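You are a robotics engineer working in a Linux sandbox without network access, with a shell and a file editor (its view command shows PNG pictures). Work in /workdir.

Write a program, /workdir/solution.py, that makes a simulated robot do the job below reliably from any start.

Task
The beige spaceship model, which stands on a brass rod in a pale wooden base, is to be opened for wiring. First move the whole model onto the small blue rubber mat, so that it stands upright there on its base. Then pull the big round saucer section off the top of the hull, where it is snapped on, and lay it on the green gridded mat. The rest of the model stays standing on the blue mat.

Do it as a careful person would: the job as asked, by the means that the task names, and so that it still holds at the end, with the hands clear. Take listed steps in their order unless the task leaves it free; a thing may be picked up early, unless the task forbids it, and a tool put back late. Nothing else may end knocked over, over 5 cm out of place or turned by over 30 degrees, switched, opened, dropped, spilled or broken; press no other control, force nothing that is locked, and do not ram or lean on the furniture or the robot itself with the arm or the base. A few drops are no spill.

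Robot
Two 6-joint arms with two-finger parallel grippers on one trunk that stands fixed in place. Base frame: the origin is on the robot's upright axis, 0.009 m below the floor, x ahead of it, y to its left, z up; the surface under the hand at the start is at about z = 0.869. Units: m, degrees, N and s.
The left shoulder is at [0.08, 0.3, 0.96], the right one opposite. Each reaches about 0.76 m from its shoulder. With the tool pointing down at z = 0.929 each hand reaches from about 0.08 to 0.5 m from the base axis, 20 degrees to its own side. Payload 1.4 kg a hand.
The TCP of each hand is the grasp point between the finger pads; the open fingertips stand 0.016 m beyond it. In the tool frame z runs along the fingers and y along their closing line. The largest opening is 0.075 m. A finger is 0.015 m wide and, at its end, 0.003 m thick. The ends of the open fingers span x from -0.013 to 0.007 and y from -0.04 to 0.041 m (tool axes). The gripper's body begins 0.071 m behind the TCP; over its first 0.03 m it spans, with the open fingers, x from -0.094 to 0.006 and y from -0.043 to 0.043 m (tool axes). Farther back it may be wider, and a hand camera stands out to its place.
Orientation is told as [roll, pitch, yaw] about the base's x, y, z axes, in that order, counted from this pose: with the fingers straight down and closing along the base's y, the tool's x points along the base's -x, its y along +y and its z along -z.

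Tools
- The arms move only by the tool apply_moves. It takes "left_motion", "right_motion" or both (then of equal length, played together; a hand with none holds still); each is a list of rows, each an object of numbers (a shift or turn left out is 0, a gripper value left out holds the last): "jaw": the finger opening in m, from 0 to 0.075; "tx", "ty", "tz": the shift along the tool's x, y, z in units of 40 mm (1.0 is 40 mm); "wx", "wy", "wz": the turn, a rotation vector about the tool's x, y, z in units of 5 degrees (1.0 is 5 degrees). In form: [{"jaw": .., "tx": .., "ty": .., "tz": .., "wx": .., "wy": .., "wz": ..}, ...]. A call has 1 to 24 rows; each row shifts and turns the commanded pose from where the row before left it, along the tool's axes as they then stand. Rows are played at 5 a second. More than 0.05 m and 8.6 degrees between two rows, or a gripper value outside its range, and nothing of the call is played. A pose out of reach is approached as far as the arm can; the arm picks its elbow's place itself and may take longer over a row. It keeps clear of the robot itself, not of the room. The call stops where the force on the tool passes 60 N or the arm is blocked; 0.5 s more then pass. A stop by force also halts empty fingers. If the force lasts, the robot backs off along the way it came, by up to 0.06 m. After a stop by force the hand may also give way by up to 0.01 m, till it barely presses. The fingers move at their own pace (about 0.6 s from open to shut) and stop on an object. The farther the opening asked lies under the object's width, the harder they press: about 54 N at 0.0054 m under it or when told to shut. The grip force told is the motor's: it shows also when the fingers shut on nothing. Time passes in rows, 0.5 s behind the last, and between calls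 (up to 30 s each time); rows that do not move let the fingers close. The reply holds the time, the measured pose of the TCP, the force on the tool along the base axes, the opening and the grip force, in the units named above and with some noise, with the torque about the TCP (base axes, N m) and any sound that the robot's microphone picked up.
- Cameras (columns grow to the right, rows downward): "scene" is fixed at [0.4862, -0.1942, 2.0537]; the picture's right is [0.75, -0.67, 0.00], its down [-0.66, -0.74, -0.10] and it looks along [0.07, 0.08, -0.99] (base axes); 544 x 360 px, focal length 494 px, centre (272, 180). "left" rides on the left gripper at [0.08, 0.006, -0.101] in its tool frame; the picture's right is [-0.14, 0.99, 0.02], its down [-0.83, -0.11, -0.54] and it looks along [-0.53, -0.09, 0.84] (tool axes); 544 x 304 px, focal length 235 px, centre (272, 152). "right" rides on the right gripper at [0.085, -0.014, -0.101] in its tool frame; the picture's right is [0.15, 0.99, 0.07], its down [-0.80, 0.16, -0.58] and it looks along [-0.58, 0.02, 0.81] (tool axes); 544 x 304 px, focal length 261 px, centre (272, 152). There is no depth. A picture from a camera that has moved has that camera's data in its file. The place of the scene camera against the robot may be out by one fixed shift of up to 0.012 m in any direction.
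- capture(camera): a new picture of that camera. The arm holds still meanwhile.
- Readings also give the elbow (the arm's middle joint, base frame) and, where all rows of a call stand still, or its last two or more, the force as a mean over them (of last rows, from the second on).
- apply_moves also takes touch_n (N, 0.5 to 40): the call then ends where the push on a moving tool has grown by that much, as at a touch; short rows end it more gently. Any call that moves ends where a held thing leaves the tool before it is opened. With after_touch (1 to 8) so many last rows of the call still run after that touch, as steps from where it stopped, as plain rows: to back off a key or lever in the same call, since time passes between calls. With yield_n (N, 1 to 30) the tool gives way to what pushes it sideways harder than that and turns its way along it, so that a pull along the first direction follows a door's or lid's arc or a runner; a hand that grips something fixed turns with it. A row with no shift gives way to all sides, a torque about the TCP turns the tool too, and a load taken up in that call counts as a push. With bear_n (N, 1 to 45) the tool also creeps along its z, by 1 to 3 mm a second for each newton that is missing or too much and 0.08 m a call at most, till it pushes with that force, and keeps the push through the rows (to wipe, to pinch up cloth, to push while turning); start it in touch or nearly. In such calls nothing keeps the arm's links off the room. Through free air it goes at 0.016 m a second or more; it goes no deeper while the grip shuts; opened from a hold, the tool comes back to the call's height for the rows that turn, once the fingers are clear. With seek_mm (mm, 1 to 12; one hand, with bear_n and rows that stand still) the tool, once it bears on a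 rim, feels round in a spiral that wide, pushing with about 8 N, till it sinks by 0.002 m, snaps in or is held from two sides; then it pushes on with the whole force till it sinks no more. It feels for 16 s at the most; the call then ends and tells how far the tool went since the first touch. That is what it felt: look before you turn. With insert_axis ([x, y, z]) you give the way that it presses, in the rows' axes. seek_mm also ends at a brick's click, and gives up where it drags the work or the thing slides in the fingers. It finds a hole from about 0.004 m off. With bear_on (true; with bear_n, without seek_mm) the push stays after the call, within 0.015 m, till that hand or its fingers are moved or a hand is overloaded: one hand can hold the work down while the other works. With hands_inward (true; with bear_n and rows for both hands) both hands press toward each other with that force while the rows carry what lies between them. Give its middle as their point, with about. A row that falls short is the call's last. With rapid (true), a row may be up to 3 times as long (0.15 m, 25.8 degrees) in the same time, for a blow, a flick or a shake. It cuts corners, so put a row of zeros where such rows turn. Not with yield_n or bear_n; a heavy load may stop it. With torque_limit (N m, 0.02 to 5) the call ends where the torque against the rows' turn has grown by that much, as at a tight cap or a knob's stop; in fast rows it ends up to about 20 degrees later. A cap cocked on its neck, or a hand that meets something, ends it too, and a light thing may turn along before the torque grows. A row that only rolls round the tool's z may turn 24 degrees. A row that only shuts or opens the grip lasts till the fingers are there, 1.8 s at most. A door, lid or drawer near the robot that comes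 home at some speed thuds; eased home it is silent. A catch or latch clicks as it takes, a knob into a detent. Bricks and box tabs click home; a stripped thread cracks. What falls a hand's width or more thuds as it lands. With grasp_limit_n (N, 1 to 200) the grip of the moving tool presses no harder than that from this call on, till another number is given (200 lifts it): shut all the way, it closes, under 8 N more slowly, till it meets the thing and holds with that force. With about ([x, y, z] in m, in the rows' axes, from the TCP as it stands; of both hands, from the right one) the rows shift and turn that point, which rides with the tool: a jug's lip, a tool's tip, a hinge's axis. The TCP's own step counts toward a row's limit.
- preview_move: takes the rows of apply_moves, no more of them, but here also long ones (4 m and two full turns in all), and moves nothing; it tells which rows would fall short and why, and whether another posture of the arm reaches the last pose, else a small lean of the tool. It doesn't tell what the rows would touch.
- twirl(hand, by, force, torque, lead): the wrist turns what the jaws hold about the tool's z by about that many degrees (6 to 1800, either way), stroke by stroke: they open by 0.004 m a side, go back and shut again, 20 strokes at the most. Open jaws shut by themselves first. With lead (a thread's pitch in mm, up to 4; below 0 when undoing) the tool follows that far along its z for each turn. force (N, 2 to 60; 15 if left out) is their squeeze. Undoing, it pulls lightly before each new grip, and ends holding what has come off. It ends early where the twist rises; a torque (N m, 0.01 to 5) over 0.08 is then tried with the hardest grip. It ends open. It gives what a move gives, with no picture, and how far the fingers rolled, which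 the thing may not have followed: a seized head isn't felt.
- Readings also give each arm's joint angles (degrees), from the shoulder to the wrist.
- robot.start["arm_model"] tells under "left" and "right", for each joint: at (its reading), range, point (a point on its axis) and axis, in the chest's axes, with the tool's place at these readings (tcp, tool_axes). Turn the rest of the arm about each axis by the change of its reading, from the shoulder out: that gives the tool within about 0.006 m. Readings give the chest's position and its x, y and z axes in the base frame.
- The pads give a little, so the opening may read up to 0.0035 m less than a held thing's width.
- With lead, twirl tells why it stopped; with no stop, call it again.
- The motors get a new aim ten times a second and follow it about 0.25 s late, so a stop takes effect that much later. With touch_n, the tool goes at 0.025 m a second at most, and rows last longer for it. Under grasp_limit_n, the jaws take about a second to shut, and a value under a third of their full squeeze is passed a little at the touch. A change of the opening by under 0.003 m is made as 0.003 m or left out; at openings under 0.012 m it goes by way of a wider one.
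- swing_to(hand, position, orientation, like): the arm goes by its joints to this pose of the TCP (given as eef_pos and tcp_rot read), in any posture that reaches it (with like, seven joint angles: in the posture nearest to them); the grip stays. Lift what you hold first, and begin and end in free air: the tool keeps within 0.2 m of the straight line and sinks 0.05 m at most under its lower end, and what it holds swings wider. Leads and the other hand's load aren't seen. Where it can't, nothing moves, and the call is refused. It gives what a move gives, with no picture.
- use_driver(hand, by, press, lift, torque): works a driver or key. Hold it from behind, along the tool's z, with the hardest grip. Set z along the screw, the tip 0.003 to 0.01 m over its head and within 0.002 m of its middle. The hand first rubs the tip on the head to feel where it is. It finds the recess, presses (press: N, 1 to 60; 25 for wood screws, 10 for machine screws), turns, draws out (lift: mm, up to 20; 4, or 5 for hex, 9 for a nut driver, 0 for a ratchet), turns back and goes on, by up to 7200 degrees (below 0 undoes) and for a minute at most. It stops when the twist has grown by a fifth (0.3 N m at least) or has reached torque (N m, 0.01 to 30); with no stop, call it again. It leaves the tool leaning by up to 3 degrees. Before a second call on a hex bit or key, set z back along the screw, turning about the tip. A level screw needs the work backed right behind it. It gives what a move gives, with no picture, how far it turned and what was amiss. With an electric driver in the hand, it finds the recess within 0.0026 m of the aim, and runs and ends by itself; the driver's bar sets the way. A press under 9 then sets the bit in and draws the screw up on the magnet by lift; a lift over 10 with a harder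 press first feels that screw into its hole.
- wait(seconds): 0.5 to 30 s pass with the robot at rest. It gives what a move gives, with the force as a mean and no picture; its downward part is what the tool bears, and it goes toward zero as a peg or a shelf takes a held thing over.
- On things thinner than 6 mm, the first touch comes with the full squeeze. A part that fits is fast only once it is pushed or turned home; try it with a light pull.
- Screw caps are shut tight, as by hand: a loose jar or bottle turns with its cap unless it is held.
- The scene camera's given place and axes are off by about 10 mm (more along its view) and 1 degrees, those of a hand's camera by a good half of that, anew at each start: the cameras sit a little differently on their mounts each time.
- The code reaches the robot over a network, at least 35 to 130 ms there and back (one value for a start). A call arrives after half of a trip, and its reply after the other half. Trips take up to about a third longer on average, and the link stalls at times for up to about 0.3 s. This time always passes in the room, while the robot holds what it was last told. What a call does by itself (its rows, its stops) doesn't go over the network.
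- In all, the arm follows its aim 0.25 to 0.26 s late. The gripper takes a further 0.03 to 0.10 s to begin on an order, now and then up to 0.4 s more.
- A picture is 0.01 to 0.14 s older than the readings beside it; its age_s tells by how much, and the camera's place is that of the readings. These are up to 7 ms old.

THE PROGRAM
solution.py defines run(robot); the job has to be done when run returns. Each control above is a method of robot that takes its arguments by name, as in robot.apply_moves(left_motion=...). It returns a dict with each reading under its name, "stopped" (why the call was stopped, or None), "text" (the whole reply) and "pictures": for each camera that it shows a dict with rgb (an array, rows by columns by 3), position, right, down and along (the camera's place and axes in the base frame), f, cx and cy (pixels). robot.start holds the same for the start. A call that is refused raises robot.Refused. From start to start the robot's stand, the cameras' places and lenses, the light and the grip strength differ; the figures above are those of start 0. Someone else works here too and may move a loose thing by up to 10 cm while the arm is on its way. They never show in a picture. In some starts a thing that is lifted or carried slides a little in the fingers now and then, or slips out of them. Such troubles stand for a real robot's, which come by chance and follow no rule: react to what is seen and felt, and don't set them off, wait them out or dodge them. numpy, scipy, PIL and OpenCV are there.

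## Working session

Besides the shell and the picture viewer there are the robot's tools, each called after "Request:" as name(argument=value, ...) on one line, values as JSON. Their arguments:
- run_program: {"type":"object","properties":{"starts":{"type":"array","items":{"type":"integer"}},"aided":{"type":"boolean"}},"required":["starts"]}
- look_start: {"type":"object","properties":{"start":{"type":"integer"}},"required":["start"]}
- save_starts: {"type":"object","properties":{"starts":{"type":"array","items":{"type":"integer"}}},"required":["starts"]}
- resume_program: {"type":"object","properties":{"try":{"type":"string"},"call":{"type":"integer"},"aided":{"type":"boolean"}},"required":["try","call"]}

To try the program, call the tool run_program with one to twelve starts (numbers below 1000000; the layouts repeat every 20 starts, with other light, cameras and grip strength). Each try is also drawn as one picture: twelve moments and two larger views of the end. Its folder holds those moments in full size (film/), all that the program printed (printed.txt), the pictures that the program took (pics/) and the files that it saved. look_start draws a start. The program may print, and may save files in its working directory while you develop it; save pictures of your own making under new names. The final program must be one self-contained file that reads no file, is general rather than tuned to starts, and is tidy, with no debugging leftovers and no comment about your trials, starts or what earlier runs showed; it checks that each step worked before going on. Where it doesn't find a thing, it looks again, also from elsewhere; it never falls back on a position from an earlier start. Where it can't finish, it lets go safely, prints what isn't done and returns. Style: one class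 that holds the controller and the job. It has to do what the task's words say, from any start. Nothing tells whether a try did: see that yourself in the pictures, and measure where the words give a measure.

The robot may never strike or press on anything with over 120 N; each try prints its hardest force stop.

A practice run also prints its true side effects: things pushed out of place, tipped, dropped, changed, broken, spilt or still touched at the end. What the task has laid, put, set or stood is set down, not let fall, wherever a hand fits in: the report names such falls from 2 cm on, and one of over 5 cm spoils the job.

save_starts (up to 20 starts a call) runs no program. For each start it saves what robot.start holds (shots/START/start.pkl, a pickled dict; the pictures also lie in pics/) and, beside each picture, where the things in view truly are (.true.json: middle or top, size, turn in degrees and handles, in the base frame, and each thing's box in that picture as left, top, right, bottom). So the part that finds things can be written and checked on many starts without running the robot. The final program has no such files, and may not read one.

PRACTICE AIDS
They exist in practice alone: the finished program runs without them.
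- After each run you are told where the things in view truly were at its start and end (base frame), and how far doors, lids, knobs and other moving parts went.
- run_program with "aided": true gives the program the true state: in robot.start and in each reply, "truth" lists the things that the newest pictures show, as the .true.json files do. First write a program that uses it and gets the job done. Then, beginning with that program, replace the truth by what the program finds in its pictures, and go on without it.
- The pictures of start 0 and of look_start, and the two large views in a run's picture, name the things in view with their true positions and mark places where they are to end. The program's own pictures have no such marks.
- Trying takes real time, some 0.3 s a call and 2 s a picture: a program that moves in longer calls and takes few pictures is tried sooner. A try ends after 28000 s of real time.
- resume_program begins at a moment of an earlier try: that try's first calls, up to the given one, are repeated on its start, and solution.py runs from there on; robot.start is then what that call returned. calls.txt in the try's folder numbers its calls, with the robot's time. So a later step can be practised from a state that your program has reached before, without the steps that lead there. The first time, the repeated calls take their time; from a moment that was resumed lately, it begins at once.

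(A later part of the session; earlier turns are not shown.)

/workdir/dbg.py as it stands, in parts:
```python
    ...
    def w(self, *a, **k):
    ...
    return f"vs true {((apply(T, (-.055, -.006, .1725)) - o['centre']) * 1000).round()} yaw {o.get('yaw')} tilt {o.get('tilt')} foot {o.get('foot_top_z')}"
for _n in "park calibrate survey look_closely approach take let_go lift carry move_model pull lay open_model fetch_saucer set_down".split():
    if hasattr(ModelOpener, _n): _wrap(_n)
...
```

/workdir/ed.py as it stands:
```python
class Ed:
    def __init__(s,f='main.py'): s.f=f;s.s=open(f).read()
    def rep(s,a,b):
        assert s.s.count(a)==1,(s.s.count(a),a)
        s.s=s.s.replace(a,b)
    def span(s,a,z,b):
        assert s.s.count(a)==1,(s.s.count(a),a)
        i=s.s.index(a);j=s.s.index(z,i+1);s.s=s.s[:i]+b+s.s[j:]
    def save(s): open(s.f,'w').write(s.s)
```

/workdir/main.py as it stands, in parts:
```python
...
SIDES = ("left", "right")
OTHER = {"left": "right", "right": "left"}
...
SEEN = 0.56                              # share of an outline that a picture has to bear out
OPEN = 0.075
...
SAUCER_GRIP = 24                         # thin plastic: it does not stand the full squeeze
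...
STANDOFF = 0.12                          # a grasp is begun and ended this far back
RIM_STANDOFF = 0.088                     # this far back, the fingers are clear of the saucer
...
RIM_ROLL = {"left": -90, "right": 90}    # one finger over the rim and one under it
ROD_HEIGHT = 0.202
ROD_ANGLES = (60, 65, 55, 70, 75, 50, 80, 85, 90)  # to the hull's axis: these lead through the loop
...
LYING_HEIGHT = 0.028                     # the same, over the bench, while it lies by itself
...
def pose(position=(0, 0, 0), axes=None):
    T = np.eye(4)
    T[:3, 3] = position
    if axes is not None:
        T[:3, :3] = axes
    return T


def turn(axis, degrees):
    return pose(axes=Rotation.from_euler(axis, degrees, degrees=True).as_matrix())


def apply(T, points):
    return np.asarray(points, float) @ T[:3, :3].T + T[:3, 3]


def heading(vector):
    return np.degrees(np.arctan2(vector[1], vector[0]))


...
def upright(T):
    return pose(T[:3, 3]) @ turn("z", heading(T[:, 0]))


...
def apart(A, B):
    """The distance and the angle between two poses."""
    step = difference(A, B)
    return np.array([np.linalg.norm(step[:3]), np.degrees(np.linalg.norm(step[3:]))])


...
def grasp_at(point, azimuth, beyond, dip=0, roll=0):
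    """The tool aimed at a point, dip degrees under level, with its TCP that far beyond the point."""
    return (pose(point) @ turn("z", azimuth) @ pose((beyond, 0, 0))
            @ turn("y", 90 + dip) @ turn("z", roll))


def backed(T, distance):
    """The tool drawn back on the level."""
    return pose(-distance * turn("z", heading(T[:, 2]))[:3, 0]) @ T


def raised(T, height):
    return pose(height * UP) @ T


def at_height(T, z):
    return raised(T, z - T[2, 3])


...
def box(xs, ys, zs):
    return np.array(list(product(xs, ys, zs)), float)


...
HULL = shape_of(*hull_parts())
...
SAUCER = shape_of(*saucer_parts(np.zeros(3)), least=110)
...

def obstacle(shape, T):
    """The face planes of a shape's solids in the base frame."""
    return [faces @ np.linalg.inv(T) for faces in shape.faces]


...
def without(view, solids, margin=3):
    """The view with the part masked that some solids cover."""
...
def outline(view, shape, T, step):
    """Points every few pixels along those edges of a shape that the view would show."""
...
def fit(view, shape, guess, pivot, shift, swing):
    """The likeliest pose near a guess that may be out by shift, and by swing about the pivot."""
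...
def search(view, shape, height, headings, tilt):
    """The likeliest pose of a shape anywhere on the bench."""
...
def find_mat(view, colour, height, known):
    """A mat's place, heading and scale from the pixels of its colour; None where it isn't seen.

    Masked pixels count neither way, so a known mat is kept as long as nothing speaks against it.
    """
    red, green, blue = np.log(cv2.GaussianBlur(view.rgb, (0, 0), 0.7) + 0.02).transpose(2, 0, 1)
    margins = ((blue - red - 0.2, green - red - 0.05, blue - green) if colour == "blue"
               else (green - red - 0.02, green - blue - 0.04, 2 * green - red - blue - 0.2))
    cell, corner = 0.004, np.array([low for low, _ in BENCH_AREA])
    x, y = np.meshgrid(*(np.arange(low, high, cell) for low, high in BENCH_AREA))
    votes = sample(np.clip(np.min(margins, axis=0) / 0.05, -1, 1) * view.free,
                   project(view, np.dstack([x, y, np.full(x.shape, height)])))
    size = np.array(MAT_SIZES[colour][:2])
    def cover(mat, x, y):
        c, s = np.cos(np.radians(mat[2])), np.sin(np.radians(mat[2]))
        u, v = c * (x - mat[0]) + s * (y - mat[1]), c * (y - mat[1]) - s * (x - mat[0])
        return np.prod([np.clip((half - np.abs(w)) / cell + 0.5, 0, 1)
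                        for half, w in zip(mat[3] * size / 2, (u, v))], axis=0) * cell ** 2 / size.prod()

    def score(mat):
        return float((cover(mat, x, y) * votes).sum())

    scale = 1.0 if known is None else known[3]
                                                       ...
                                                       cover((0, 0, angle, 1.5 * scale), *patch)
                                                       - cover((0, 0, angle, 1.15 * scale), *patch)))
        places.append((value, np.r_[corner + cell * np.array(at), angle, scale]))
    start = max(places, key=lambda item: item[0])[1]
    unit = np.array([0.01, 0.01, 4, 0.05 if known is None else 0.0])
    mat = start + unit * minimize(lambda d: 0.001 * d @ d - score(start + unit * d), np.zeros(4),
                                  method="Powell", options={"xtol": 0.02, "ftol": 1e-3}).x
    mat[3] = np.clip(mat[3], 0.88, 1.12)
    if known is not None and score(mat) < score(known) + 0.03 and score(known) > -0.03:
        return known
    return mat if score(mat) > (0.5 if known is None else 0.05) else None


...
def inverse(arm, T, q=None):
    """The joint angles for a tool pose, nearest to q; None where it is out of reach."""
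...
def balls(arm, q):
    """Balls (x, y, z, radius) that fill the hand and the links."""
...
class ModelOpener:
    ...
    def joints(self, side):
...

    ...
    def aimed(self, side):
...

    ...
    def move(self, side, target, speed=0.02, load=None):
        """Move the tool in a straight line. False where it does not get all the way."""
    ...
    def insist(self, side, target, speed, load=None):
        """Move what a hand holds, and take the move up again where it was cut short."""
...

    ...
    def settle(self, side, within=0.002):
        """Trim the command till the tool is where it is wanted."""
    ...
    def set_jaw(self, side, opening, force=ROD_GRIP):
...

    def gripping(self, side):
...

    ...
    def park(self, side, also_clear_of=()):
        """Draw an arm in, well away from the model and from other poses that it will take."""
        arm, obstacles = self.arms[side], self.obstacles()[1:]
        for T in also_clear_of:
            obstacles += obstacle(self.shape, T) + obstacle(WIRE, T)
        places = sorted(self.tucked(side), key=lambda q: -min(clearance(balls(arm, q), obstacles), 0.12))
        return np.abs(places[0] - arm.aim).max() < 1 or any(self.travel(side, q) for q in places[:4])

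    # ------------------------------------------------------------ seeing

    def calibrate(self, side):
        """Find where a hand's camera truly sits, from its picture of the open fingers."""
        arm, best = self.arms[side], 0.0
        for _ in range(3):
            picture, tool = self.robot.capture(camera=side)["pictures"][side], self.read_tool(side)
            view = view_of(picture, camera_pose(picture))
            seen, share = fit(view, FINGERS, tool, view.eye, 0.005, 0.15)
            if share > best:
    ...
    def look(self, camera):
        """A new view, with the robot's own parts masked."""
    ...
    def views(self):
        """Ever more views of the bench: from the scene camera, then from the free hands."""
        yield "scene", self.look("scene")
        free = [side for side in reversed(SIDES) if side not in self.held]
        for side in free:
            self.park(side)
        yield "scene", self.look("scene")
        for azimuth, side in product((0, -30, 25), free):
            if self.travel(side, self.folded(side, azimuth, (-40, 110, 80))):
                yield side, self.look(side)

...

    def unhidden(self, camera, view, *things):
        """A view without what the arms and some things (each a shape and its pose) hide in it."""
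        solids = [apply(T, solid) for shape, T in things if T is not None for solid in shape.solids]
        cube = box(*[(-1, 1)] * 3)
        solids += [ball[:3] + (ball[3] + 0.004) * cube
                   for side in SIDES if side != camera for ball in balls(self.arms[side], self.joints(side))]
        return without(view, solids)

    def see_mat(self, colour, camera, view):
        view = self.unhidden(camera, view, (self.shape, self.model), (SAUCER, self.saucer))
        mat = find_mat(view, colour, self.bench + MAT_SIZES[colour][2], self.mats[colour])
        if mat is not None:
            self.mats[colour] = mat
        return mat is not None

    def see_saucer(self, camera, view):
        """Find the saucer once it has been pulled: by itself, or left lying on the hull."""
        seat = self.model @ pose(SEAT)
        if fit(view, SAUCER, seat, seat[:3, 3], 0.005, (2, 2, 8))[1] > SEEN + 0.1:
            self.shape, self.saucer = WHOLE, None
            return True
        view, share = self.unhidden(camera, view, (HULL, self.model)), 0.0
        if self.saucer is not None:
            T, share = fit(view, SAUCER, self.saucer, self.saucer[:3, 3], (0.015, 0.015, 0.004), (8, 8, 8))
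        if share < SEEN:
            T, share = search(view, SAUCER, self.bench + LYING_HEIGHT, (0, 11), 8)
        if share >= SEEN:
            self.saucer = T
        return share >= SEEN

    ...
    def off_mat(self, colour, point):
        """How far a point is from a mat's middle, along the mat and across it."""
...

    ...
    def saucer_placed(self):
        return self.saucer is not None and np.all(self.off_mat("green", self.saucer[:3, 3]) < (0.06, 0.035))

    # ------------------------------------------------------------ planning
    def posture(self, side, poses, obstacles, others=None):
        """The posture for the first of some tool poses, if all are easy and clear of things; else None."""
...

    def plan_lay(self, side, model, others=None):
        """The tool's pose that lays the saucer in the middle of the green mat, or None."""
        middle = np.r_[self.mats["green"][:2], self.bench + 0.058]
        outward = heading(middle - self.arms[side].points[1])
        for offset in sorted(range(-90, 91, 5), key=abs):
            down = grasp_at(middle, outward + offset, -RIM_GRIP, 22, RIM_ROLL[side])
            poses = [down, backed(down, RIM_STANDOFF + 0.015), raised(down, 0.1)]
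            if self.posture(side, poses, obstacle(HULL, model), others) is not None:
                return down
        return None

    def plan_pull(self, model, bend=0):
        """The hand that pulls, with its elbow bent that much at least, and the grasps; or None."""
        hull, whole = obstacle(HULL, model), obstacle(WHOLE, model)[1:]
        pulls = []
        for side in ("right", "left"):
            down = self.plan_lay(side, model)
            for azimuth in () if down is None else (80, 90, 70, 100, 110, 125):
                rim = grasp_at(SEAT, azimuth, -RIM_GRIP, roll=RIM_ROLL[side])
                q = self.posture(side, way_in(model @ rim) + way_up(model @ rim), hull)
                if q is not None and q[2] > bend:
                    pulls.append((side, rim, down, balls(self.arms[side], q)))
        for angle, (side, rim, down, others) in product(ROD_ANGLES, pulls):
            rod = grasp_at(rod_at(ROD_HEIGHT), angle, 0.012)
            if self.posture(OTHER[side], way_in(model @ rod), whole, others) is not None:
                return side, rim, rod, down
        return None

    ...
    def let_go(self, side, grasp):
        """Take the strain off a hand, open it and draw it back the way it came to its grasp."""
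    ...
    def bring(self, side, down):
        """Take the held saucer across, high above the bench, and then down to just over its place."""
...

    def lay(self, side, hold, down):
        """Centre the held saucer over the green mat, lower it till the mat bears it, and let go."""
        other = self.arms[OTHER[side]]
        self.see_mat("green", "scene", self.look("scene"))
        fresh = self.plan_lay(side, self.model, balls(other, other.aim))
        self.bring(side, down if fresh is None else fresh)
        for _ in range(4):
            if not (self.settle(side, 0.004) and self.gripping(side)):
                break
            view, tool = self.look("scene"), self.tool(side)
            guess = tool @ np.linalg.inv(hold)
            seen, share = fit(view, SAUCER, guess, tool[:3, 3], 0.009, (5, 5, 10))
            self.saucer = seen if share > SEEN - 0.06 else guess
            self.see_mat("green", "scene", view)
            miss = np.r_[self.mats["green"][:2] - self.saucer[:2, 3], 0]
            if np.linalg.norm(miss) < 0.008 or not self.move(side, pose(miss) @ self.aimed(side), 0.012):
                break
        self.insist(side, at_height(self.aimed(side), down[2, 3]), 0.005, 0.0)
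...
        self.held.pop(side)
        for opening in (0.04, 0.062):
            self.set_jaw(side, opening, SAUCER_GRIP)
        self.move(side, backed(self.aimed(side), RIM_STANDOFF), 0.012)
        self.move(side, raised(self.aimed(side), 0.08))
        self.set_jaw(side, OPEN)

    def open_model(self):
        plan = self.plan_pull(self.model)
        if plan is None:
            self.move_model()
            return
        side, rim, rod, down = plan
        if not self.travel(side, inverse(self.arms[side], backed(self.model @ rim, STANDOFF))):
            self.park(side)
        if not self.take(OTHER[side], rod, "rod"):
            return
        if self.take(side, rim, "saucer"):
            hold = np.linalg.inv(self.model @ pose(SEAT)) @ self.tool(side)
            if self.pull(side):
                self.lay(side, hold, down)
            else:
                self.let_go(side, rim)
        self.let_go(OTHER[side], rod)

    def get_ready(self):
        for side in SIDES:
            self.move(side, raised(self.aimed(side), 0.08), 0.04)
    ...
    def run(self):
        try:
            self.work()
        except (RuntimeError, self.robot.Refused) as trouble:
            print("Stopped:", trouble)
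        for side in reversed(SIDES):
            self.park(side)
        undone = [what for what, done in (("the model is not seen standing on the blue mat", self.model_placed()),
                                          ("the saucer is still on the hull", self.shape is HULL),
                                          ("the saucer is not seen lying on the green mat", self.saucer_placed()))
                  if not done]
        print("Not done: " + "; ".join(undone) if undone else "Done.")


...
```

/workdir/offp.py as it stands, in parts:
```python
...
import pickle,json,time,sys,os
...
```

View /workdir/v/m.png

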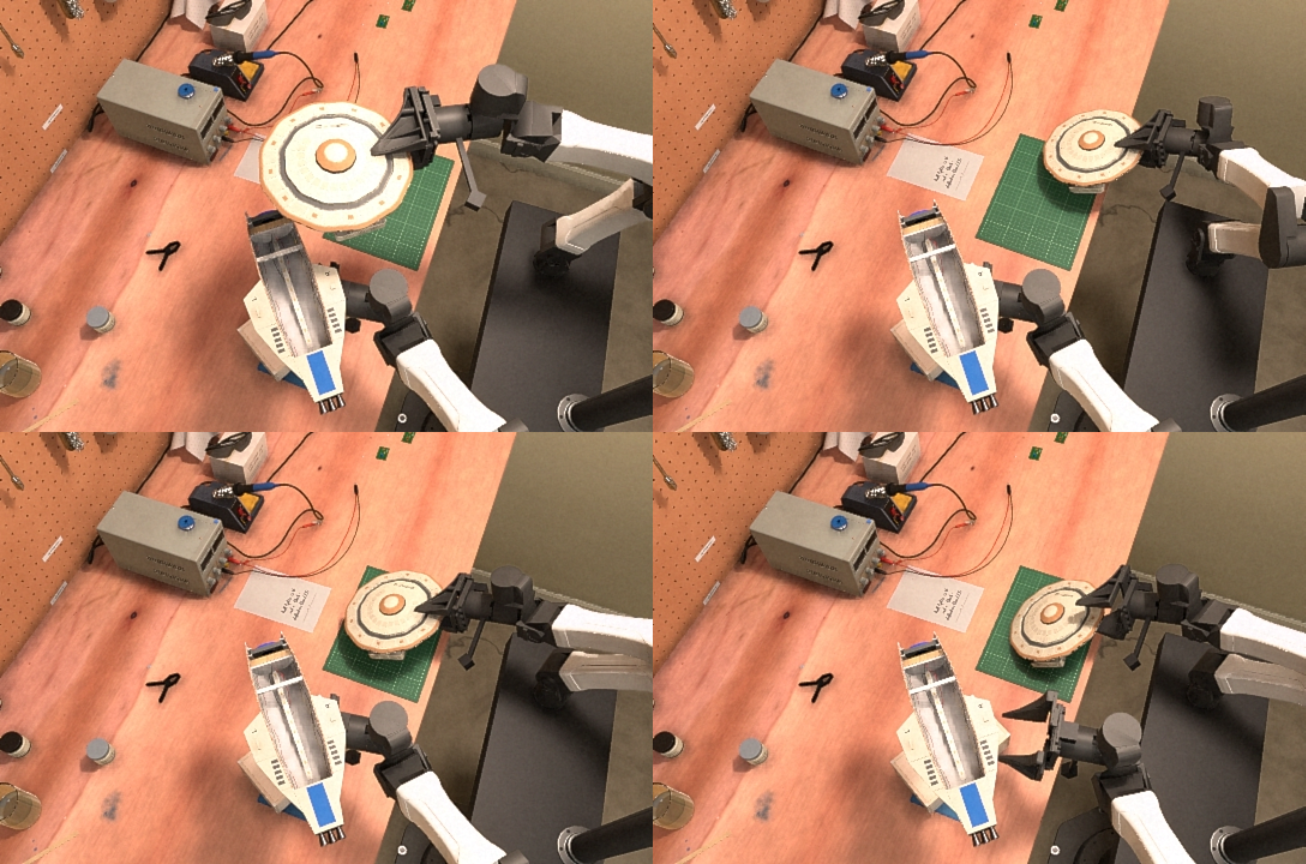

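```bash
cd /workdir && cat > e1.py <<'EOF'
from ed import Ed
e=Ed()
e.span('RIM_STANDOFF = 0.088','RIM_ROLL','''RIM_GRIP = 0.063                         # from the saucer's middle to the TCP
RIM_CLEAR = 0.148                        # the same, with the fingers drawn clear of it
''')
e.span('    def plan_lay(self','    def plan_pull','''    def plan_lay(self, side, model, others=None, middle=(0, 0, RIM_GRIP)):
        """The tool's pose that lays the saucer on the green mat, or None.

        middle is the saucer's, in the tool frame. It is aimed a little beyond the mat's,
        since the saucer follows the finger that is drawn from under it.
        """
        place = np.r_[self.mats["green"][:2], self.bench]
        outward = heading(place - self.arms[side].points[1])
        for offset in sorted(range(-90, 91, 5), key=abs):
            down = grasp_at(place, outward + offset, 0.01, 22, RIM_ROLL[side]) @ pose(np.negative(middle))
            down = at_height(down, self.bench + 0.058)
            poses = [down, backed(down, RIM_CLEAR - middle[2] + 0.02), raised(down, 0.1)]
            if self.posture(side, poses, obstacle(HULL, model), others) is not None:
                return down
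        return None

''')
e.span('    def lay(self','    def open_model','''    def lay(self, side, hold, down):
        """Centre the held saucer over the green mat and lower it till the mat bears it."""
        other = self.arms[OTHER[side]]
        self.bring(side, down)
        for _ in range(3):
            self.settle(side, 0.005)
            if not self.gripping(side):
                break
            view, tool = self.look("scene"), self.tool(side)
            guess = tool @ np.linalg.inv(hold)
            seen, share = fit(without(view, placed(HULL, self.model)), SAUCER, guess, tool[:3, 3], 0.009, (5, 5, 10))
            self.saucer = seen if share > SEEN else guess
            hold = np.linalg.inv(self.saucer) @ tool
            self.see_mat("green", "scene", view)
            fresh = self.plan_lay(side, self.model, balls(other, other.aim), np.linalg.inv(hold)[:3, 3])
            if fresh is None or apart(down, fresh)[0] < 0.012:
                break
            down = fresh
            self.insist(side, raised(down, 0.06), 0.012)
        self.insist(side, down, 0.006, 0.0)
        self.saucer = pose(np.r_[(self.tool(side) @ np.linalg.inv(hold))[:2, 3], self.bench + LYING_HEIGHT])

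    def leave_saucer(self, side):
        """Open the fingers and draw them off the lying saucer, to the side if need be; only then rise."""
        self.held.pop(side)
        for opening in (0.04, 0.062):
            self.set_jaw(side, opening, SAUCER_GRIP)
        arm, start = self.arms[side], self.aimed(side)
        for swing in (0, 10, -10, 20, -20, 30, -30):
            end = turn("z", swing) @ start
            end[:2, 3] = self.saucer[:2, 3]
            if inverse(arm, backed(end, RIM_CLEAR), arm.aim) is not None:
                self.move(side, backed(end, RIM_CLEAR), 0.012)
                self.see_saucer("scene", self.look("scene"))
                if self.saucer is None or np.linalg.norm((self.tool(side) - self.saucer)[:2, 3]) > RIM_CLEAR - 0.024:
                    break
        self.move(side, raised(self.aimed(side), 0.08))
        self.set_jaw(side, OPEN)

''')
e.rep('''                self.lay(side, hold, down)
            else:
                self.let_go(side, rim)
        self.let_go(OTHER[side], rod)
''','''                self.lay(side, hold, down)
                self.leave_saucer(side)
            else:
                self.let_go(side, rim)
        self.let_go(OTHER[side], rod)
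        self.park_both()
''')
e.rep('''        for side in reversed(SIDES):
            self.park(side)
        undone''','''        self.park_both()
        undone''')
e.rep('''    # ------------------------------------------------------------ seeing
''','''    def park_both(self):
        for side in reversed(SIDES):
            self.park(side)

    # ------------------------------------------------------------ seeing
''')
e.rep('''        free = [side for side in reversed(SIDES) if side not in self.held]
        for side in free:
            self.park(side)
        yield "scene", self.look("scene")
        for azimuth, side in product((0, -30, 25), free):''','''        self.park_both()
        yield "scene", self.look("scene")
        for azimuth, side in product((0, -30, 25), reversed(SIDES)):''')
e.rep('from the scene camera, then from the free hands.','from the scene camera, then from the hands.')
e.rep('''def obstacle(shape, T):''','''def placed(shape, T):
    """A shape's solids in the base frame; none where its pose isn't known."""
    return [] if T is None else [apply(T, solid) for solid in shape.solids]


def obstacle(shape, T):''')
e.span('    def unhidden(self','        mat = find_mat(view','''    def unhidden(self, camera, view, solids):
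        """A view without what the arms and some solids hide in it."""
        cube = box(*[(-1, 1)] * 3)
        return without(view, solids + [ball[:3] + (ball[3] + 0.004) * cube for side in SIDES if side != camera
                                       for ball in balls(self.arms[side], self.joints(side))])

    def see_mat(self, colour, camera, view):
        view = self.unhidden(camera, view, placed(self.shape, self.model) + placed(SAUCER, self.saucer))
''')
e.rep('self.unhidden(camera, view, (HULL, self.model)), 0.0','self.unhidden(camera, view, placed(HULL, self.model)), 0.0')
e.rep('''        return self.saucer is not None and np.all(self.off_mat("green", self.saucer[:3, 3]) < (0.06, 0.035))
''','''        return (self.saucer is not None and apart(self.saucer, upright(self.saucer))[1] < 20
                and np.all(self.off_mat("green", self.saucer[:3, 3]) < (0.07, 0.045)))
''')
e.rep('''    def score(mat):
        return float((cover(mat, x, y) * votes).sum())
''','''    def score(mat, lowest=-1):
        return float((cover(mat, x, y) * np.maximum(votes, lowest)).sum())
''')
e.rep('''    if known is not None and score(mat) < score(known) + 0.03 and score(known) > -0.03:
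        return known
    return mat if score(mat) > (0.5 if known is None else 0.05) else None
''','''    if known is None:
        return mat if score(mat) > 0.5 else None
    if score(mat) > max(score(known) + 0.03, 0.05) and (score(mat) > 0.3 or score(mat, 0) > score(known, 0) + 0.02):
        return mat
    return known if score(known) > -0.03 or score(known, 0) > 0.03 else None
''')
e.rep('''    Masked pixels count neither way, so a known mat is kept as long as nothing speaks against it.
''','''    Masked pixels count neither way. A known mat that is mostly hidden is taken to have moved
    only where its colour shows outside its old outline.
''')
e.save()
EOF
python3 e1.py && sed -i 's/fetch_saucer set_down/leave_saucer set_down/' dbg.py && cat main.py dbg.py > solution.py && grep -n RIM_STANDOFF main.py; python3 offp.py 0 5 8 12 14 15
```

```text
0 right 75 40 [ 19  59  41 -10 124   0] [ 36  21 102 -34 101   0] right 80 [12  9 90 -9 72 90] 84 60 14 [-33   1 155 -35  48  69] [-51 -12 161 -15  33  52] 0.4s
5 left 60 30 [ 10  57  46 -13  72   0] [  2   2 128 -40  94   0] right 80 [ 47  42  44   4 115  90] 40 60 42 [ 14  13 145 -44  65  79] [  4  -1 161 -42  55  74] 1.1s
8 right 70 40 [ 20  56  47 -13 132   0] [ 39  21 104 -35 111   0] right 80 [ 13   5  95 -10  75  90] 89 60 14 [-35  -3 159 -35  46  67] [-56 -16 163  -8  30  45] 0.3s
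12 right 70 40 [ 18  55  48 -13 133   0] [ 38  21 103 -34 113   0] right 80 [ 12   5  95 -10  77  90] 89 60 9 [-36  -7 162 -36  49  69] [-58 -23 167  -8  31  48] 0.3s
14 right 65 40 [ 21  58  43 -11 141   0] [ 42  22 101 -33 122   0] right 80 [ 14   3  97 -10  79  90] 91 60 11 [-35 -10 164 -34  48  68] [-59 -25 166  -1  29  44] 0.3s
15 right 60 40 [ 18  59  43 -12 135   0] [ 36  15 114 -39 113   0] right 80 [  3   6  95 -12  60  90] 89 55 5 [-39   7 152 -40  50  70] [-56  -6 161 -26  36  56] 0.7s
```

Request:
run_program(starts=[28,32,33,34,36,38,39,40], aided=true)

```text
start 28: the program ran to its end; ended at 202 s after 129 calls; force stops 0; side effects: none; picture: runs/020_start28/film.png
truly, at the start (base frame, m): spaceship model middle [0.731, -0.108, 1.038], turned -92.0 degrees; soldering mat top [0.515, 0.027, 0.868], turned -86.0 degrees; green work mat middle [0.431, -0.34, 0.867], turned -92.0 degrees; soft dusting brush middle [0.615, 0.449, 0.869], turned -84.0 degrees; silicone soldering mat middle [0.515, 0.027, 0.867], turned -92.0 degrees; wiring note middle [0.699, -0.341, 0.865], its own corners [[0.6, -0.274, 0.865], [0.598, -0.404, 0.865], [0.798, -0.408, 0.865], [0.8, -0.278, 0.865]], 100% lying open; black lead middle [0.665, -0.493, 0.868]; red lead middle [0.671, -0.5, 0.868]; sanding block middle [0.667, 0.632, 0.88], turned -92.0 degrees
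truly, at the end (base frame, m): spaceship model middle [0.49, 0.053, 1.042], turned -51.0 degrees; saucer section middle [0.423, -0.355, 0.891], turned -67.0 degrees; green work mat middle [0.431, -0.34, 0.867], turned -92.0 degrees
truly, parts that move: clamp lever turns from 0 (shut) to 42 (open) degrees: -0 at the start, -0 to -0 on the way, -0 at the end; fine current knob turns from 0 (shut) to 300 (open) degrees: 0 at the start, 0 to 0 on the way, 0 at the end; current knob turns from 0 (shut) to 300 (open) degrees: 150 at the start, 150 to 150 on the way, 150 at the end; fine voltage knob turns from 0 (shut) to 300 (open) degrees: 0 at the start, 0 to 0 on the way, 0 at the end; voltage knob turns from 0 (shut) to 300 (open) degrees: 0 at the start, 0 to 0 on the way, 0 at the end
Done.
time 202.4

start 32: the program ran to its end; ended at 199 s after 121 calls; force stops 0; side effects: none; picture: runs/020_start32/film.png
truly, at the start (base frame, m): spaceship model middle [0.734, -0.131, 1.039], turned -95.0 degrees; soldering mat top [0.526, 0.016, 0.87], turned -89.0 degrees; green work mat middle [0.422, -0.346, 0.868], turned -95.0 degrees; silicone soldering mat middle [0.526, 0.016, 0.869], turned -95.0 degrees; black lead middle [0.647, -0.509, 0.87]; red lead middle [0.652, -0.519, 0.87]
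truly, at the end (base frame, m): spaceship model middle [0.505, 0.041, 1.044], turned -56.0 degrees; saucer section middle [0.372, -0.38, 0.892], turned -75.0 degrees; green work mat middle [0.422, -0.346, 0.868], turned -95.0 degrees
truly, parts that move: clamp lever turns from 0 (shut) to 42 (open) degrees: -0 at the start, -0 to -0 on the way, -0 at the end; fine current knob turns from 0 (shut) to 300 (open) degrees: 0 at the start, 0 to 0 on the way, 0 at the end; current knob turns from 0 (shut) to 300 (open) degrees: 150 at the start, 150 to 150 on the way, 150 at the end; fine voltage knob turns from 0 (shut) to 300 (open) degrees: 0 at the start, 0 to 0 on the way, 0 at the end; voltage knob turns from 0 (shut) to 300 (open) degrees: 0 at the start, 0 to 0 on the way, 0 at the end; power button slides from 0 (shut) to 4 (open) mm: -0 at the start, -0 to -0 on the way, -0 at the end
Not done: the saucer is not seen lying on the green mat
time 199.3

start 33: the program ran to its end; ended at 220 s after 132 calls; force stops 0; side effects: none; picture: runs/020_start33/film.png
truly, at the start (base frame, m): spaceship model middle [0.705, 0.13, 1.025], turned -92.0 degrees; soldering mat top [0.488, 0.263, 0.856], turned -86.0 degrees; silicone soldering mat middle [0.488, 0.263, 0.855], turned -92.0 degrees; green work mat middle [0.408, -0.105, 0.854], turned -92.0 degrees; red lead middle [0.65, -0.262, 0.856]; black lead middle [0.648, -0.249, 0.856]; long crocodile clip middle [0.654, -0.283, 0.855], turned -101.0 degrees; red clip lead middle [0.718, -0.209, 0.854]; wiring note middle [0.675, -0.103, 0.853], its own corners [[0.576, -0.038, 0.853], [0.575, -0.168, 0.853], [0.775, -0.169, 0.853], [0.776, -0.039, 0.853]], 100% lying open; soldering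 iron cord middle [0.791, -0.278, 0.892]; soldering iron middle [0.825, -0.265, 1.001], turned -92.0 degrees; heat dial middle [0.835, -0.268, 0.892], turned to 0.0 degrees (shut 0.0, open 270.0); red paint brush middle [0.666, 0.66, 0.857], turned -80.0 degrees; strip of masking tape middle [0.715, 0.243, 1.196], turned -92.0 degrees
truly, at the end (base frame, m): spaceship model middle [0.467, 0.293, 1.03], turned -51.0 degrees; fine yellow wire middle [0.419, 0.362, 1.109]; strip of masking tape middle [0.401, 0.385, 1.201], turned -51.0 degrees; fine enamelled wire middle [0.456, 0.265, 1.035]
truly, parts that move: heat dial turns from 0 (shut) to 270 (open) degrees: 0 at the start, 0 to 0 on the way, 0 at the end; red rocker switch turns from -12 (shut) to 12 (open) degrees: -12 at the start, -12 to -12 on the way, -12 at the end; fine voltage knob turns from 0 (shut) to 300 (open) degrees: 0 at the start, 0 to 0 on the way, 0 at the end; voltage knob turns from 0 (shut) to 300 (open) degrees: 0 at the start, 0 to 0 on the way, 0 at the end; current knob turns from 0 (shut) to 300 (open) degrees: 150 at the start, 150 to 150 on the way, 150 at the end; fine current knob turns from 0 (shut) to 300 (open) degrees: 0 at the start, 0 to 0 on the way, 0 at the end; power button slides from 0 (shut) to 4 (open) mm: -0 at the start, -0 to -0 on the way, -0 at the end; clamp lever turns from 0 (shut) to 42 (open) degrees: -0 at the start, -0 to -0 on the way, -0 at the end
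Done.
time 220.2

start 34: the program ran to its end; ended at 201 s after 126 calls; force stops 0; side effects: none; picture: runs/020_start34/film.png
truly, at the start (base frame, m): spaceship model middle [0.723, -0.114, 1.041], turned -95.0 degrees; soldering mat top [0.513, 0.03, 0.871], turned -89.0 degrees; green work mat middle [0.414, -0.334, 0.87], turned -95.0 degrees; silicone soldering mat middle [0.513, 0.03, 0.87], turned -95.0 degrees; soft dusting brush middle [0.629, 0.492, 0.872], turned -55.0 degrees; black lead middle [0.646, -0.49, 0.871]; red lead middle [0.647, -0.503, 0.871]
truly, at the end (base frame, m): spaceship model middle [0.488, 0.056, 1.045], turned -55.0 degrees; saucer section middle [0.423, -0.342, 0.894], turned -68.0 degrees; green work mat middle [0.414, -0.334, 0.87], turned -95.0 degrees; soft dusting brush middle [0.629, 0.492, 0.872], turned -55.0 degrees; red lead middle [0.647, -0.503, 0.871]; black lead middle [0.646, -0.49, 0.871]
truly, parts that move: fine current knob turns from 0 (shut) to 300 (open) degrees: 0 at the start, 0 to 0 on the way, 0 at the end; current knob turns from 0 (shut) to 300 (open) degrees: 150 at the start, 150 to 150 on the way, 150 at the end; fine voltage knob turns from 0 (shut) to 300 (open) degrees: 0 at the start, 0 to 0 on the way, 0 at the end; voltage knob turns from 0 (shut) to 300 (open) degrees: 0 at the start, 0 to 0 on the way, 0 at the end; power button slides from 0 (shut) to 4 (open) mm: -0 at the start, -0 to -0 on the way, -0 at the end; clamp lever turns from 0 (shut) to 42 (open) degrees: -0 at the start, -0 to -0 on the way, -0 at the end
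Done.
time 201.0

start 36: the program ran to its end; ended at 210 s after 133 calls; force stops 0; side effects: none; picture: runs/020_start36/film.png
truly, at the start (base frame, m): spaceship model middle [0.743, -0.084, 1.037], turned -94.0 degrees; soldering mat top [0.533, 0.059, 0.868], turned -88.0 degrees; green work mat middle [0.435, -0.305, 0.866], turned -94.0 degrees; silicone soldering mat middle [0.533, 0.059, 0.867], turned -94.0 degrees; soft dusting brush middle [0.66, 0.529, 0.868], turned -73.0 degrees; red paint brush middle [0.737, 0.495, 0.868], turned -94.0 degrees; wiring note middle [0.703, -0.316, 0.865], its own corners [[0.607, -0.246, 0.865], [0.599, -0.375, 0.865], [0.799, -0.387, 0.865], [0.806, -0.257, 0.865]], 100% lying open; black lead middle [0.663, -0.466, 0.868]; red lead middle [0.663, -0.48, 0.868]; ribbed paint test plate middle [0.815, 0.462, 0.867], turned -107.0 degrees
truly, at the end (base frame, m): spaceship model middle [0.509, 0.087, 1.042], turned -54.0 degrees; saucer section middle [0.428, -0.313, 0.89], turned -61.0 degrees; green work mat middle [0.435, -0.305, 0.866], turned -94.0 degrees; blue led board middle [0.512, -0.804, 0.869], turned -141.0 degrees; strip of masking tape middle [0.448, 0.183, 1.213], turned -54.0 degrees; barrel plug middle [0.627, -0.692, 0.87], turned -159.0 degrees; red lead middle [0.663, -0.48, 0.868]; black lead middle [0.663, -0.466, 0.868]; soft dusting brush middle [0.66, 0.529, 0.868], turned -73.0 degrees
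truly, parts that move: fine current knob turns from 0 (shut) to 300 (open) degrees: 0 at the start, 0 to 0 on the way, 0 at the end; current knob turns from 0 (shut) to 300 (open) degrees: 150 at the start, 150 to 150 on the way, 150 at the end; fine voltage knob turns from 0 (shut) to 300 (open) degrees: 0 at the start, 0 to 0 on the way, 0 at the end; voltage knob turns from 0 (shut) to 300 (open) degrees: 0 at the start, 0 to 0 on the way, 0 at the end; power button slides from 0 (shut) to 4 (open) mm: -0 at the start, -0 to -0 on the way, -0 at the end; minus terminal turns from 0 (shut) to 360 (open) degrees: -0 at the start, -0 to -0 on the way, -0 at the end; earth terminal turns from 0 (shut) to 360 (open) degrees: 0 at the start, 0 to 0 on the way, 0 at the end; clamp lever turns from 0 (shut) to 42 (open) degrees: -0 at the start, -0 to -0 on the way, -0 at the end
Done.
time 209.8

start 38: the program ran to its end; ended at 192 s after 116 calls; force stops 0; side effects: none; picture: runs/020_start38/film.png
truly, at the start (base frame, m): spaceship model middle [0.756, -0.095, 1.027], turned -95.0 degrees; soldering mat top [0.547, 0.05, 0.857], turned -89.0 degrees; green work mat middle [0.447, -0.313, 0.856], turned -95.0 degrees; silicone soldering mat middle [0.547, 0.05, 0.856], turned -95.0 degrees; soft dusting brush middle [0.651, 0.478, 0.858], turned -150.0 degrees; wiring note middle [0.714, -0.327, 0.854], its own corners [[0.619, -0.255, 0.854], [0.61, -0.385, 0.854], [0.81, -0.398, 0.854], [0.818, -0.268, 0.854]], 100% lying open; black lead middle [0.671, -0.482, 0.858]; red lead middle [0.675, -0.487, 0.858]; long crocodile clip middle [0.672, -0.498, 0.857], turned -101.0 degrees; red clip lead middle [0.741, -0.418, 0.856];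 red paint brush middle [0.771, 0.482, 0.858], turned -103.0 degrees
truly, at the end (base frame, m): spaceship model middle [0.525, 0.077, 1.031], turned -55.0 degrees; saucer section middle [0.45, -0.312, 0.88], turned -60.0 degrees; green work mat middle [0.447, -0.313, 0.856], turned -95.0 degrees; soft dusting brush middle [0.651, 0.478, 0.858], turned -150.0 degrees; black lead middle [0.671, -0.482, 0.858]; strip of masking tape middle [0.467, 0.174, 1.202], turned -55.0 degrees; long crocodile clip middle [0.672, -0.498, 0.857], turned -101.0 degrees; red lead middle [0.675, -0.487, 0.858]; barrel plug middle [0.636, -0.702, 0.86], turned -160.0 degrees; blue led board middle [0.527, -0.839, 0.859], turned -119.0 degrees
truly, parts that move: fine current knob turns from 0 (shut) to 300 (open) degrees: 0 at the start, 0 to 0 on the way, 0 at the end; current knob turns from 0 (shut) to 300 (open) degrees: 150 at the start, 150 to 150 on the way, 150 at the end; fine voltage knob turns from 0 (shut) to 300 (open) degrees: 0 at the start, 0 to 0 on the way, 0 at the end; voltage knob turns from 0 (shut) to 300 (open) degrees: 0 at the start, 0 to 0 on the way, 0 at the end; clamp lever turns from 0 (shut) to 42 (open) degrees: -0 at the start, -0 to -0 on the way, -0 at the end
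Done.
time 191.3

start 39: the program ran to its end; ended at 205 s after 133 calls; force stops 0; side effects: none; picture: runs/020_start39/film.png
truly, at the start (base frame, m): spaceship model middle [0.751, -0.136, 1.034], turned -97.0 degrees; soldering mat top [0.546, 0.016, 0.865], turned -91.0 degrees; green work mat middle [0.434, -0.344, 0.863], turned -97.0 degrees; wiring note middle [0.7, -0.366, 0.862], its own corners [[0.607, -0.291, 0.862], [0.594, -0.421, 0.862], [0.793, -0.44, 0.862], [0.806, -0.311, 0.862]], 100% lying open; silicone soldering mat middle [0.546, 0.016, 0.864], turned -97.0 degrees; black lead middle [0.66, -0.508, 0.865]; long crocodile clip middle [0.667, -0.509, 0.864], turned -135.0 degrees; red lead middle [0.66, -0.522, 0.865]
truly, at the end (base frame, m): spaceship model middle [0.533, 0.038, 1.039], turned -57.0 degrees; saucer section middle [0.443, -0.345, 0.887], turned -68.0 degrees; green work mat middle [0.434, -0.344, 0.863], turned -97.0 degrees; long clip jaw middle [0.658, -0.517, 0.868], turned to -0.0 degrees (shut 0.0, open 22.0); black lead middle [0.66, -0.508, 0.865]; red lead middle [0.66, -0.522, 0.865]; barrel plug middle [0.609, -0.738, 0.867], turned -163.0 degrees; long crocodile clip middle [0.667, -0.509, 0.864], turned -135.0 degrees
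truly, parts that move: long clip jaw turns from 0 (shut) to 22 (open) degrees: -0 at the start, -0 to -0 on the way, -0 at the end; fine current knob turns from 0 (shut) to 300 (open) degrees: 0 at the start, 0 to 0 on the way, 0 at the end; current knob turns from 0 (shut) to 300 (open) degrees: 150 at the start, 150 to 150 on the way, 150 at the end; fine voltage knob turns from 0 (shut) to 300 (open) degrees: 0 at the start, 0 to 0 on the way, 0 at the end; power button slides from 0 (shut) to 4 (open) mm: -0 at the start, -0 to -0 on the way, -0 at the end; clamp lever turns from 0 (shut) to 42 (open) degrees: -0 at the start, -0 to -0 on the way, -0 at the end; voltage knob turns from 0 (shut) to 300 (open) degrees: 0 at the start, 0 to 0 on the way, 0 at the end
Done.
time 204.9

start 40: the program ran to its end; ended at 187 s after 119 calls; force stops 0; side effects: none; picture: runs/020_start40/film.png
truly, at the start (base frame, m): spaceship model middle [0.744, -0.099, 1.041], turned -90.0 degrees; soldering mat top [0.525, 0.029, 0.872], turned -84.0 degrees; green work mat middle [0.452, -0.34, 0.87], turned -90.0 degrees; silicone soldering mat middle [0.525, 0.029, 0.871], turned -90.0 degrees; wiring note middle [0.72, -0.333, 0.869], its own corners [[0.619, -0.269, 0.869], [0.621, -0.399, 0.869], [0.821, -0.397, 0.869], [0.819, -0.267, 0.869]], 100% lying open; black lead middle [0.691, -0.485, 0.872]; red lead middle [0.693, -0.496, 0.872]
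truly, at the end (base frame, m): spaceship model middle [0.499, 0.055, 1.046], turned -50.0 degrees; saucer section middle [0.453, -0.352, 0.894], turned -67.0 degrees; green work mat middle [0.452, -0.34, 0.87], turned -90.0 degrees
truly, parts that move: fine current knob turns from 0 (shut) to 300 (open) degrees: 0 at the start, 0 to 0 on the way, 0 at the end; current knob turns from 0 (shut) to 300 (open) degrees: 150 at the start, 150 to 150 on the way, 150 at the end; fine voltage knob turns from 0 (shut) to 300 (open) degrees: 0 at the start, 0 to 0 on the way, 0 at the end; voltage knob turns from 0 (shut) to 300 (open) degrees: 0 at the start, 0 to 0 on the way, 0 at the end; clamp lever turns from 0 (shut) to 42 (open) degrees: -0 at the start, -0 to -0 on the way, -0 at the end
Done.
time 187.1
```

```bash
cd /workdir && python3 sm.py 020 | grep -v carries; for s in 32; do echo == $s; sed -n '/\] *lay/,/=leave/p' runs/020_start$s/log.txt | grep -vE "bear|left" | sed 's/  */ /g' | cut -c1-170 | head -50; done
```

```text
     [ 1] move left T[0.305 0.298 1.113][-179.6 0.1 179.5] 0.040 -> False err[ 3. -0. -0.][-0. -0.6 -0.1] F[0.2 0.5 0.6] w0.0751 g0.1
     [ 4] move right T[ 0.237 -0.462 1.114][-179.7 0.1 179.9] 0.040 -> False err[ 1. -0. 0.][-0.1 -0.2 0. ] F[-0.3 0.5 -0.4] w0.0751 g0.0
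     [106] !! None ["right hand out of reach, approached as far as the arm can: row 7 (row 7: the arm would meet the robot's body; short by 0.008 m and 1.0 degrees)"]
     [106] move right H[ 0.231 -0.434 0.92 ]az20 dip22.0 0.012 -> False err[0. 0. 0.][0. 0. 0.] F[ 1.2 3. -0.7] w0.0618 g0.0
     [108] !! None ["right hand out of reach, approached as far as the arm can: row 1 (row 1: the arm would meet the robot's body; short by 0.003 m and 1.0 degrees)"]
     [108] move right H[ 0.221 -0.382 0.92 ]az-0 dip22.0 0.012 -> False err[0. 0. 0.][0. 0. 0.] F[ 1.3 2.8 -0.4] w0.0618 g0.1
     [112] move right H[ 0.241 -0.455 1. ]az30 dip22.0 -> False err[ 1. -1. 0.][ 1. -0.9 -0.3] F[ 1.4 0.1 -3. ] w0.0618 g0.1
     [ 1] move left T[0.306 0.298 1.113][-179.7 0.1 179.5] 0.040 -> False err[ 2. -1. -1.][-0. -0.4 -0.1] F[-0.8 0.1 -0.7] w0.075 g0.1
     [ 4] move right T[ 0.236 -0.463 1.115][-179.5 -0.1 179.7] 0.040 -> False err[ 2. -1. -0.][-0.3 -0.4 -0. ] F[0.7 0.1 0.9] w0.075 g0.1
== 32
[ 96] lay right H[-0.012 -0.062 0.001]az80 dip0.2 H[ 0.373 -0.357 0.92 ]az10 dip22.0
[ 97] TRUTH moved saucer section [0.5, -0.141, 1.296] [0.435, -0.354, 1.259] yaw -70.0 tilt 1 [1.227, 1.292]
[ 97] move right H[ 0.373 -0.357 1.25 ]az10 dip0.1 0.018 None -> True err[ 1. -0. 4.][-0.2 -0.2 -0.3] F[0.2 0.8 0.7] w0.0289 g21.1
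[ 98] TRUTH moved saucer section [0.435, -0.354, 1.259] [0.433, -0.355, 0.963] yaw -71.0 tilt 21 [0.887, 1.04]
[ 98] move right H[ 0.373 -0.357 0.98 ]az10 dip22.0 0.018 None -> True err[ 2. -2. 4.][-0. -0.4 0.1] F[-1.5 -1.1 2.6] w0.0289 g21.1
[ 99] settle right 0.005 -> True err[ 1. -1. -1.][ 0. 0.3 -0.3] F[ 0.6 -2.3 0.1] w0.0289 g21.3
[100] fit T[ 0.428 -0.355 0.968][-21.9 2.8 -77.9] share 0.85 moved[-3. 1. 13.][-0.9 -0.1 -6.8] 
[100] see_mat green scene ns -> True [ 0.419 -0.351 84.505 1.067]
[101] TRUTH moved saucer section [0.431, -0.354, 0.957] [0.434, -0.353, 0.909] yaw -71.0 tilt 20 [0.837, 0.981]
[101] move right H[ 0.373 -0.357 0.92 ]az10 dip22.0 0.006 0.000 -> True err[ 2. -1. 7.][-0.8 -1.8 0.3] F[-1.4 -0.5 1.8] w0.0289 g21.0
[101] =lay -> None 
[101] leave_saucer right
[102] set_jaw right 0.040 24 -> True err[ 1. -1. 5.][-0.6 -1.3 -0. ] F[-0.5 -0.4 2.4] w0.04 g0.1
[103] TRUTH moved saucer section [0.432, -0.354, 0.903] [0.428, -0.356, 0.896] yaw -71.0 tilt 13 [0.83, 0.962]
[103] set_jaw right 0.062 24 -> True err[0. 0. 2.][-0. -0.4 -0.2] F[-0.7 0.1 1.1] w0.0618 g0.7
[104] TRUTH moved saucer section [0.428, -0.356, 0.896] [0.373, -0.379, 0.892] yaw -76.0 tilt 8 [0.844, 0.941]
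[104] move right H[ 0.285 -0.38 0.92 ]az10 dip22.0 0.012 -> True err[-0. 3. -4.][ 0.6 0.8 -0.3] F[ 1.5 1.1 -2.7] w0.0618 g0.1
[105] fit T[ 0.616 -0.113 1.234][ 1.4 -0.1 -60.9] share 0.13 moved[ 11. -21. 2.][ 0.7 -1.2 -5.1] 
[105] fit T[ 0.37 -0.384 0.894][7.2 2. 3. ] share 0.92 moved[-60. -29. 1.][7.2 2.2 2.9] 
[105] see_saucer scene ns -> True T[ 0.37 -0.384 0.894][7.2 2. 3. ]
[106] !! None ["right hand out of reach, approached as far as the arm can: row 7 (row 7: the arm would meet the robot's body; short by 0.008 m and 1.0 degrees)"]
[106] resume right -> None 
[106] move right H[ 0.231 -0.434 0.92 ]az20 dip22.0 0.012 -> False err[0. 0. 0.][0. 0. 0.] F[ 1.2 3. -0.7] w0.0618 g0.0
[107] fit T[ 0.617 -0.105 1.234][ 0.5 -1.5 -56.6] share 0.11 moved[ 12. -13. 2.][-1. -1.2 -0.8] 
[107] fit T[ 0.369 -0.382 0.898][8. 1.5 5. ] share 0.91 moved[-1. 1. 4.][ 0.8 -0.5 2. ] 
[107] see_saucer scene ns -> True T[ 0.369 -0.382 0.898][8. 1.5 5. ]
[108] !! None ["right hand out of reach, approached as far as the arm can: row 1 (row 1: the arm would meet the robot's body; short by 0.003 m and 1.0 degrees)"]
[108] resume right -> None 
[108] move right H[ 0.221 -0.382 0.92 ]az-0 dip22.0 0.012 -> False err[0. 0. 0.][0. 0. 0.] F[ 1.3 2.8 -0.4] w0.0618 g0.1
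[109] fit T[ 0.616 -0.112 1.235][ 1.2 0.5 -61.1] share 0.13 moved[ 12. -20. 2.][ 1.1 -0.8 -5.3] 
[109] fit T[ 0.37 -0.382 0.901][8.2 1. 5.6] share 0.92 moved[0. 1. 4.][ 0.3 -0.4 0.6] 
[109] see_saucer scene ns -> True T[ 0.37 -0.382 0.901][8.2 1. 5.6]
[110] move right H[ 0.241 -0.455 0.92 ]az30 dip22.0 0.012 -> True err[ 2. -1. 4.][-0.2 -1.1 -0.3] F[1.6 3. 1.1] w0.0618 g0.0
[111] fit T[ 0.616 -0.112 1.234][ 1.4 0.1 -60.4] share 0.13 moved[ 11. -20. 2.][ 0.8 -1.1 -4.6] 
[111] fit T[ 0.37 -0.381 0.905][8.7 2.1 4.2] share 0.91 moved[-0. 1. 3.][ 0.4 1.1 -1.4] 
[111] see_saucer scene ns -> True T[ 0.37 -0.381 0.905][8.7 2.1 4.2]
[112] move right H[ 0.241 -0.455 1. ]az30 dip22.0 -> False err[ 1. -1. 0.][ 1. -0.9 -0.3] F[ 1.4 0.1 -3. ] w0.0618 g0.1
[113] set_jaw right 0.075 -> True err[ 1. -1. 0.][ 1. -0.9 -0.4] F[ 0.6 0.2 -1.6] w0.0747 g0.2
[113] =leave_saucer -> None 
```

```bash
cd /workdir && cat > e1.py <<'EOF'
from ed import Ed
e=Ed()
e.rep('self.bench + 0.058)','self.bench + 0.057)')
e.rep('outward + offset, 0.01, 22,','outward + offset, 0.008, 22,')
e.rep('''        for opening in (0.04, 0.062):''','''        for opening in (0.04, 0.055, OPEN):''')
e.rep('''        self.move(side, raised(self.aimed(side), 0.08))
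        self.set_jaw(side, OPEN)

    def open_model''','''        self.move(side, raised(self.aimed(side), 0.08))

    def open_model''')
e.save()
EOF
python3 e1.py && cat main.py dbg.py > solution.py; python3 offp.py 0 5 12; cat > la.py <<'EOF'
import glob,re,sys
# lay summary: saucer truth through the release
for d in sorted(glob.glob('runs/'+sys.argv[1]+'_*')):
    L=open(d+'/log.txt').read().split('\n')
    i=[k for k,l in enumerate(L) if '=lay' in l]
    if not i: print(d,'no lay');continue
    i=i[0];out=[]
    for l in L[i-2:]:
        if '=leave' in l: break
        g=re.search(r'TRUTH moved (\w+).*\] (\[.*?\]) yaw \S+ tilt (\S+)',l)
        if g: out.append(g[1][0]+g[2].replace(' ','')+'t'+g[3])
        g=re.search(r'(move|set_jaw) .*err\[ *(\S+?)\.? +(\S+?)\.? +(\S+?)\.?\].*F\[.* (\S+?) ?\] w(\S+)',l)
        if g: out.append(g[1][0]+g[4]+'/F'+g[5]+('/w'+g[6] if len(out)<2 else ''))
    print(d[9:],*out)
EOF
```

```text
0 right 75 40 [ 19  59  41 -10 124   0] [ 36  21 102 -34 101   0] right 80 [12  9 90 -9 72 90] 84 60 14 [-33   1 155 -35  48  68] [-51 -12 161 -15  33  51] 0.4s
5 left 60 30 [ 10  57  46 -13  72   0] [  2   2 128 -40  94   0] right 80 [ 47  42  44   4 115  90] 40 60 42 [ 14  13 146 -44  64  79] [  3  -1 161 -43  55  74] 1.1s
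12 right 70 40 [ 18  55  48 -13 133   0] [ 38  21 103 -34 113   0] right 80 [ 12   5  95 -10  77  90] 89 60 9 [-36  -7 163 -36  49  69] [-59 -23 167  -7  31  47] 0.3s
```

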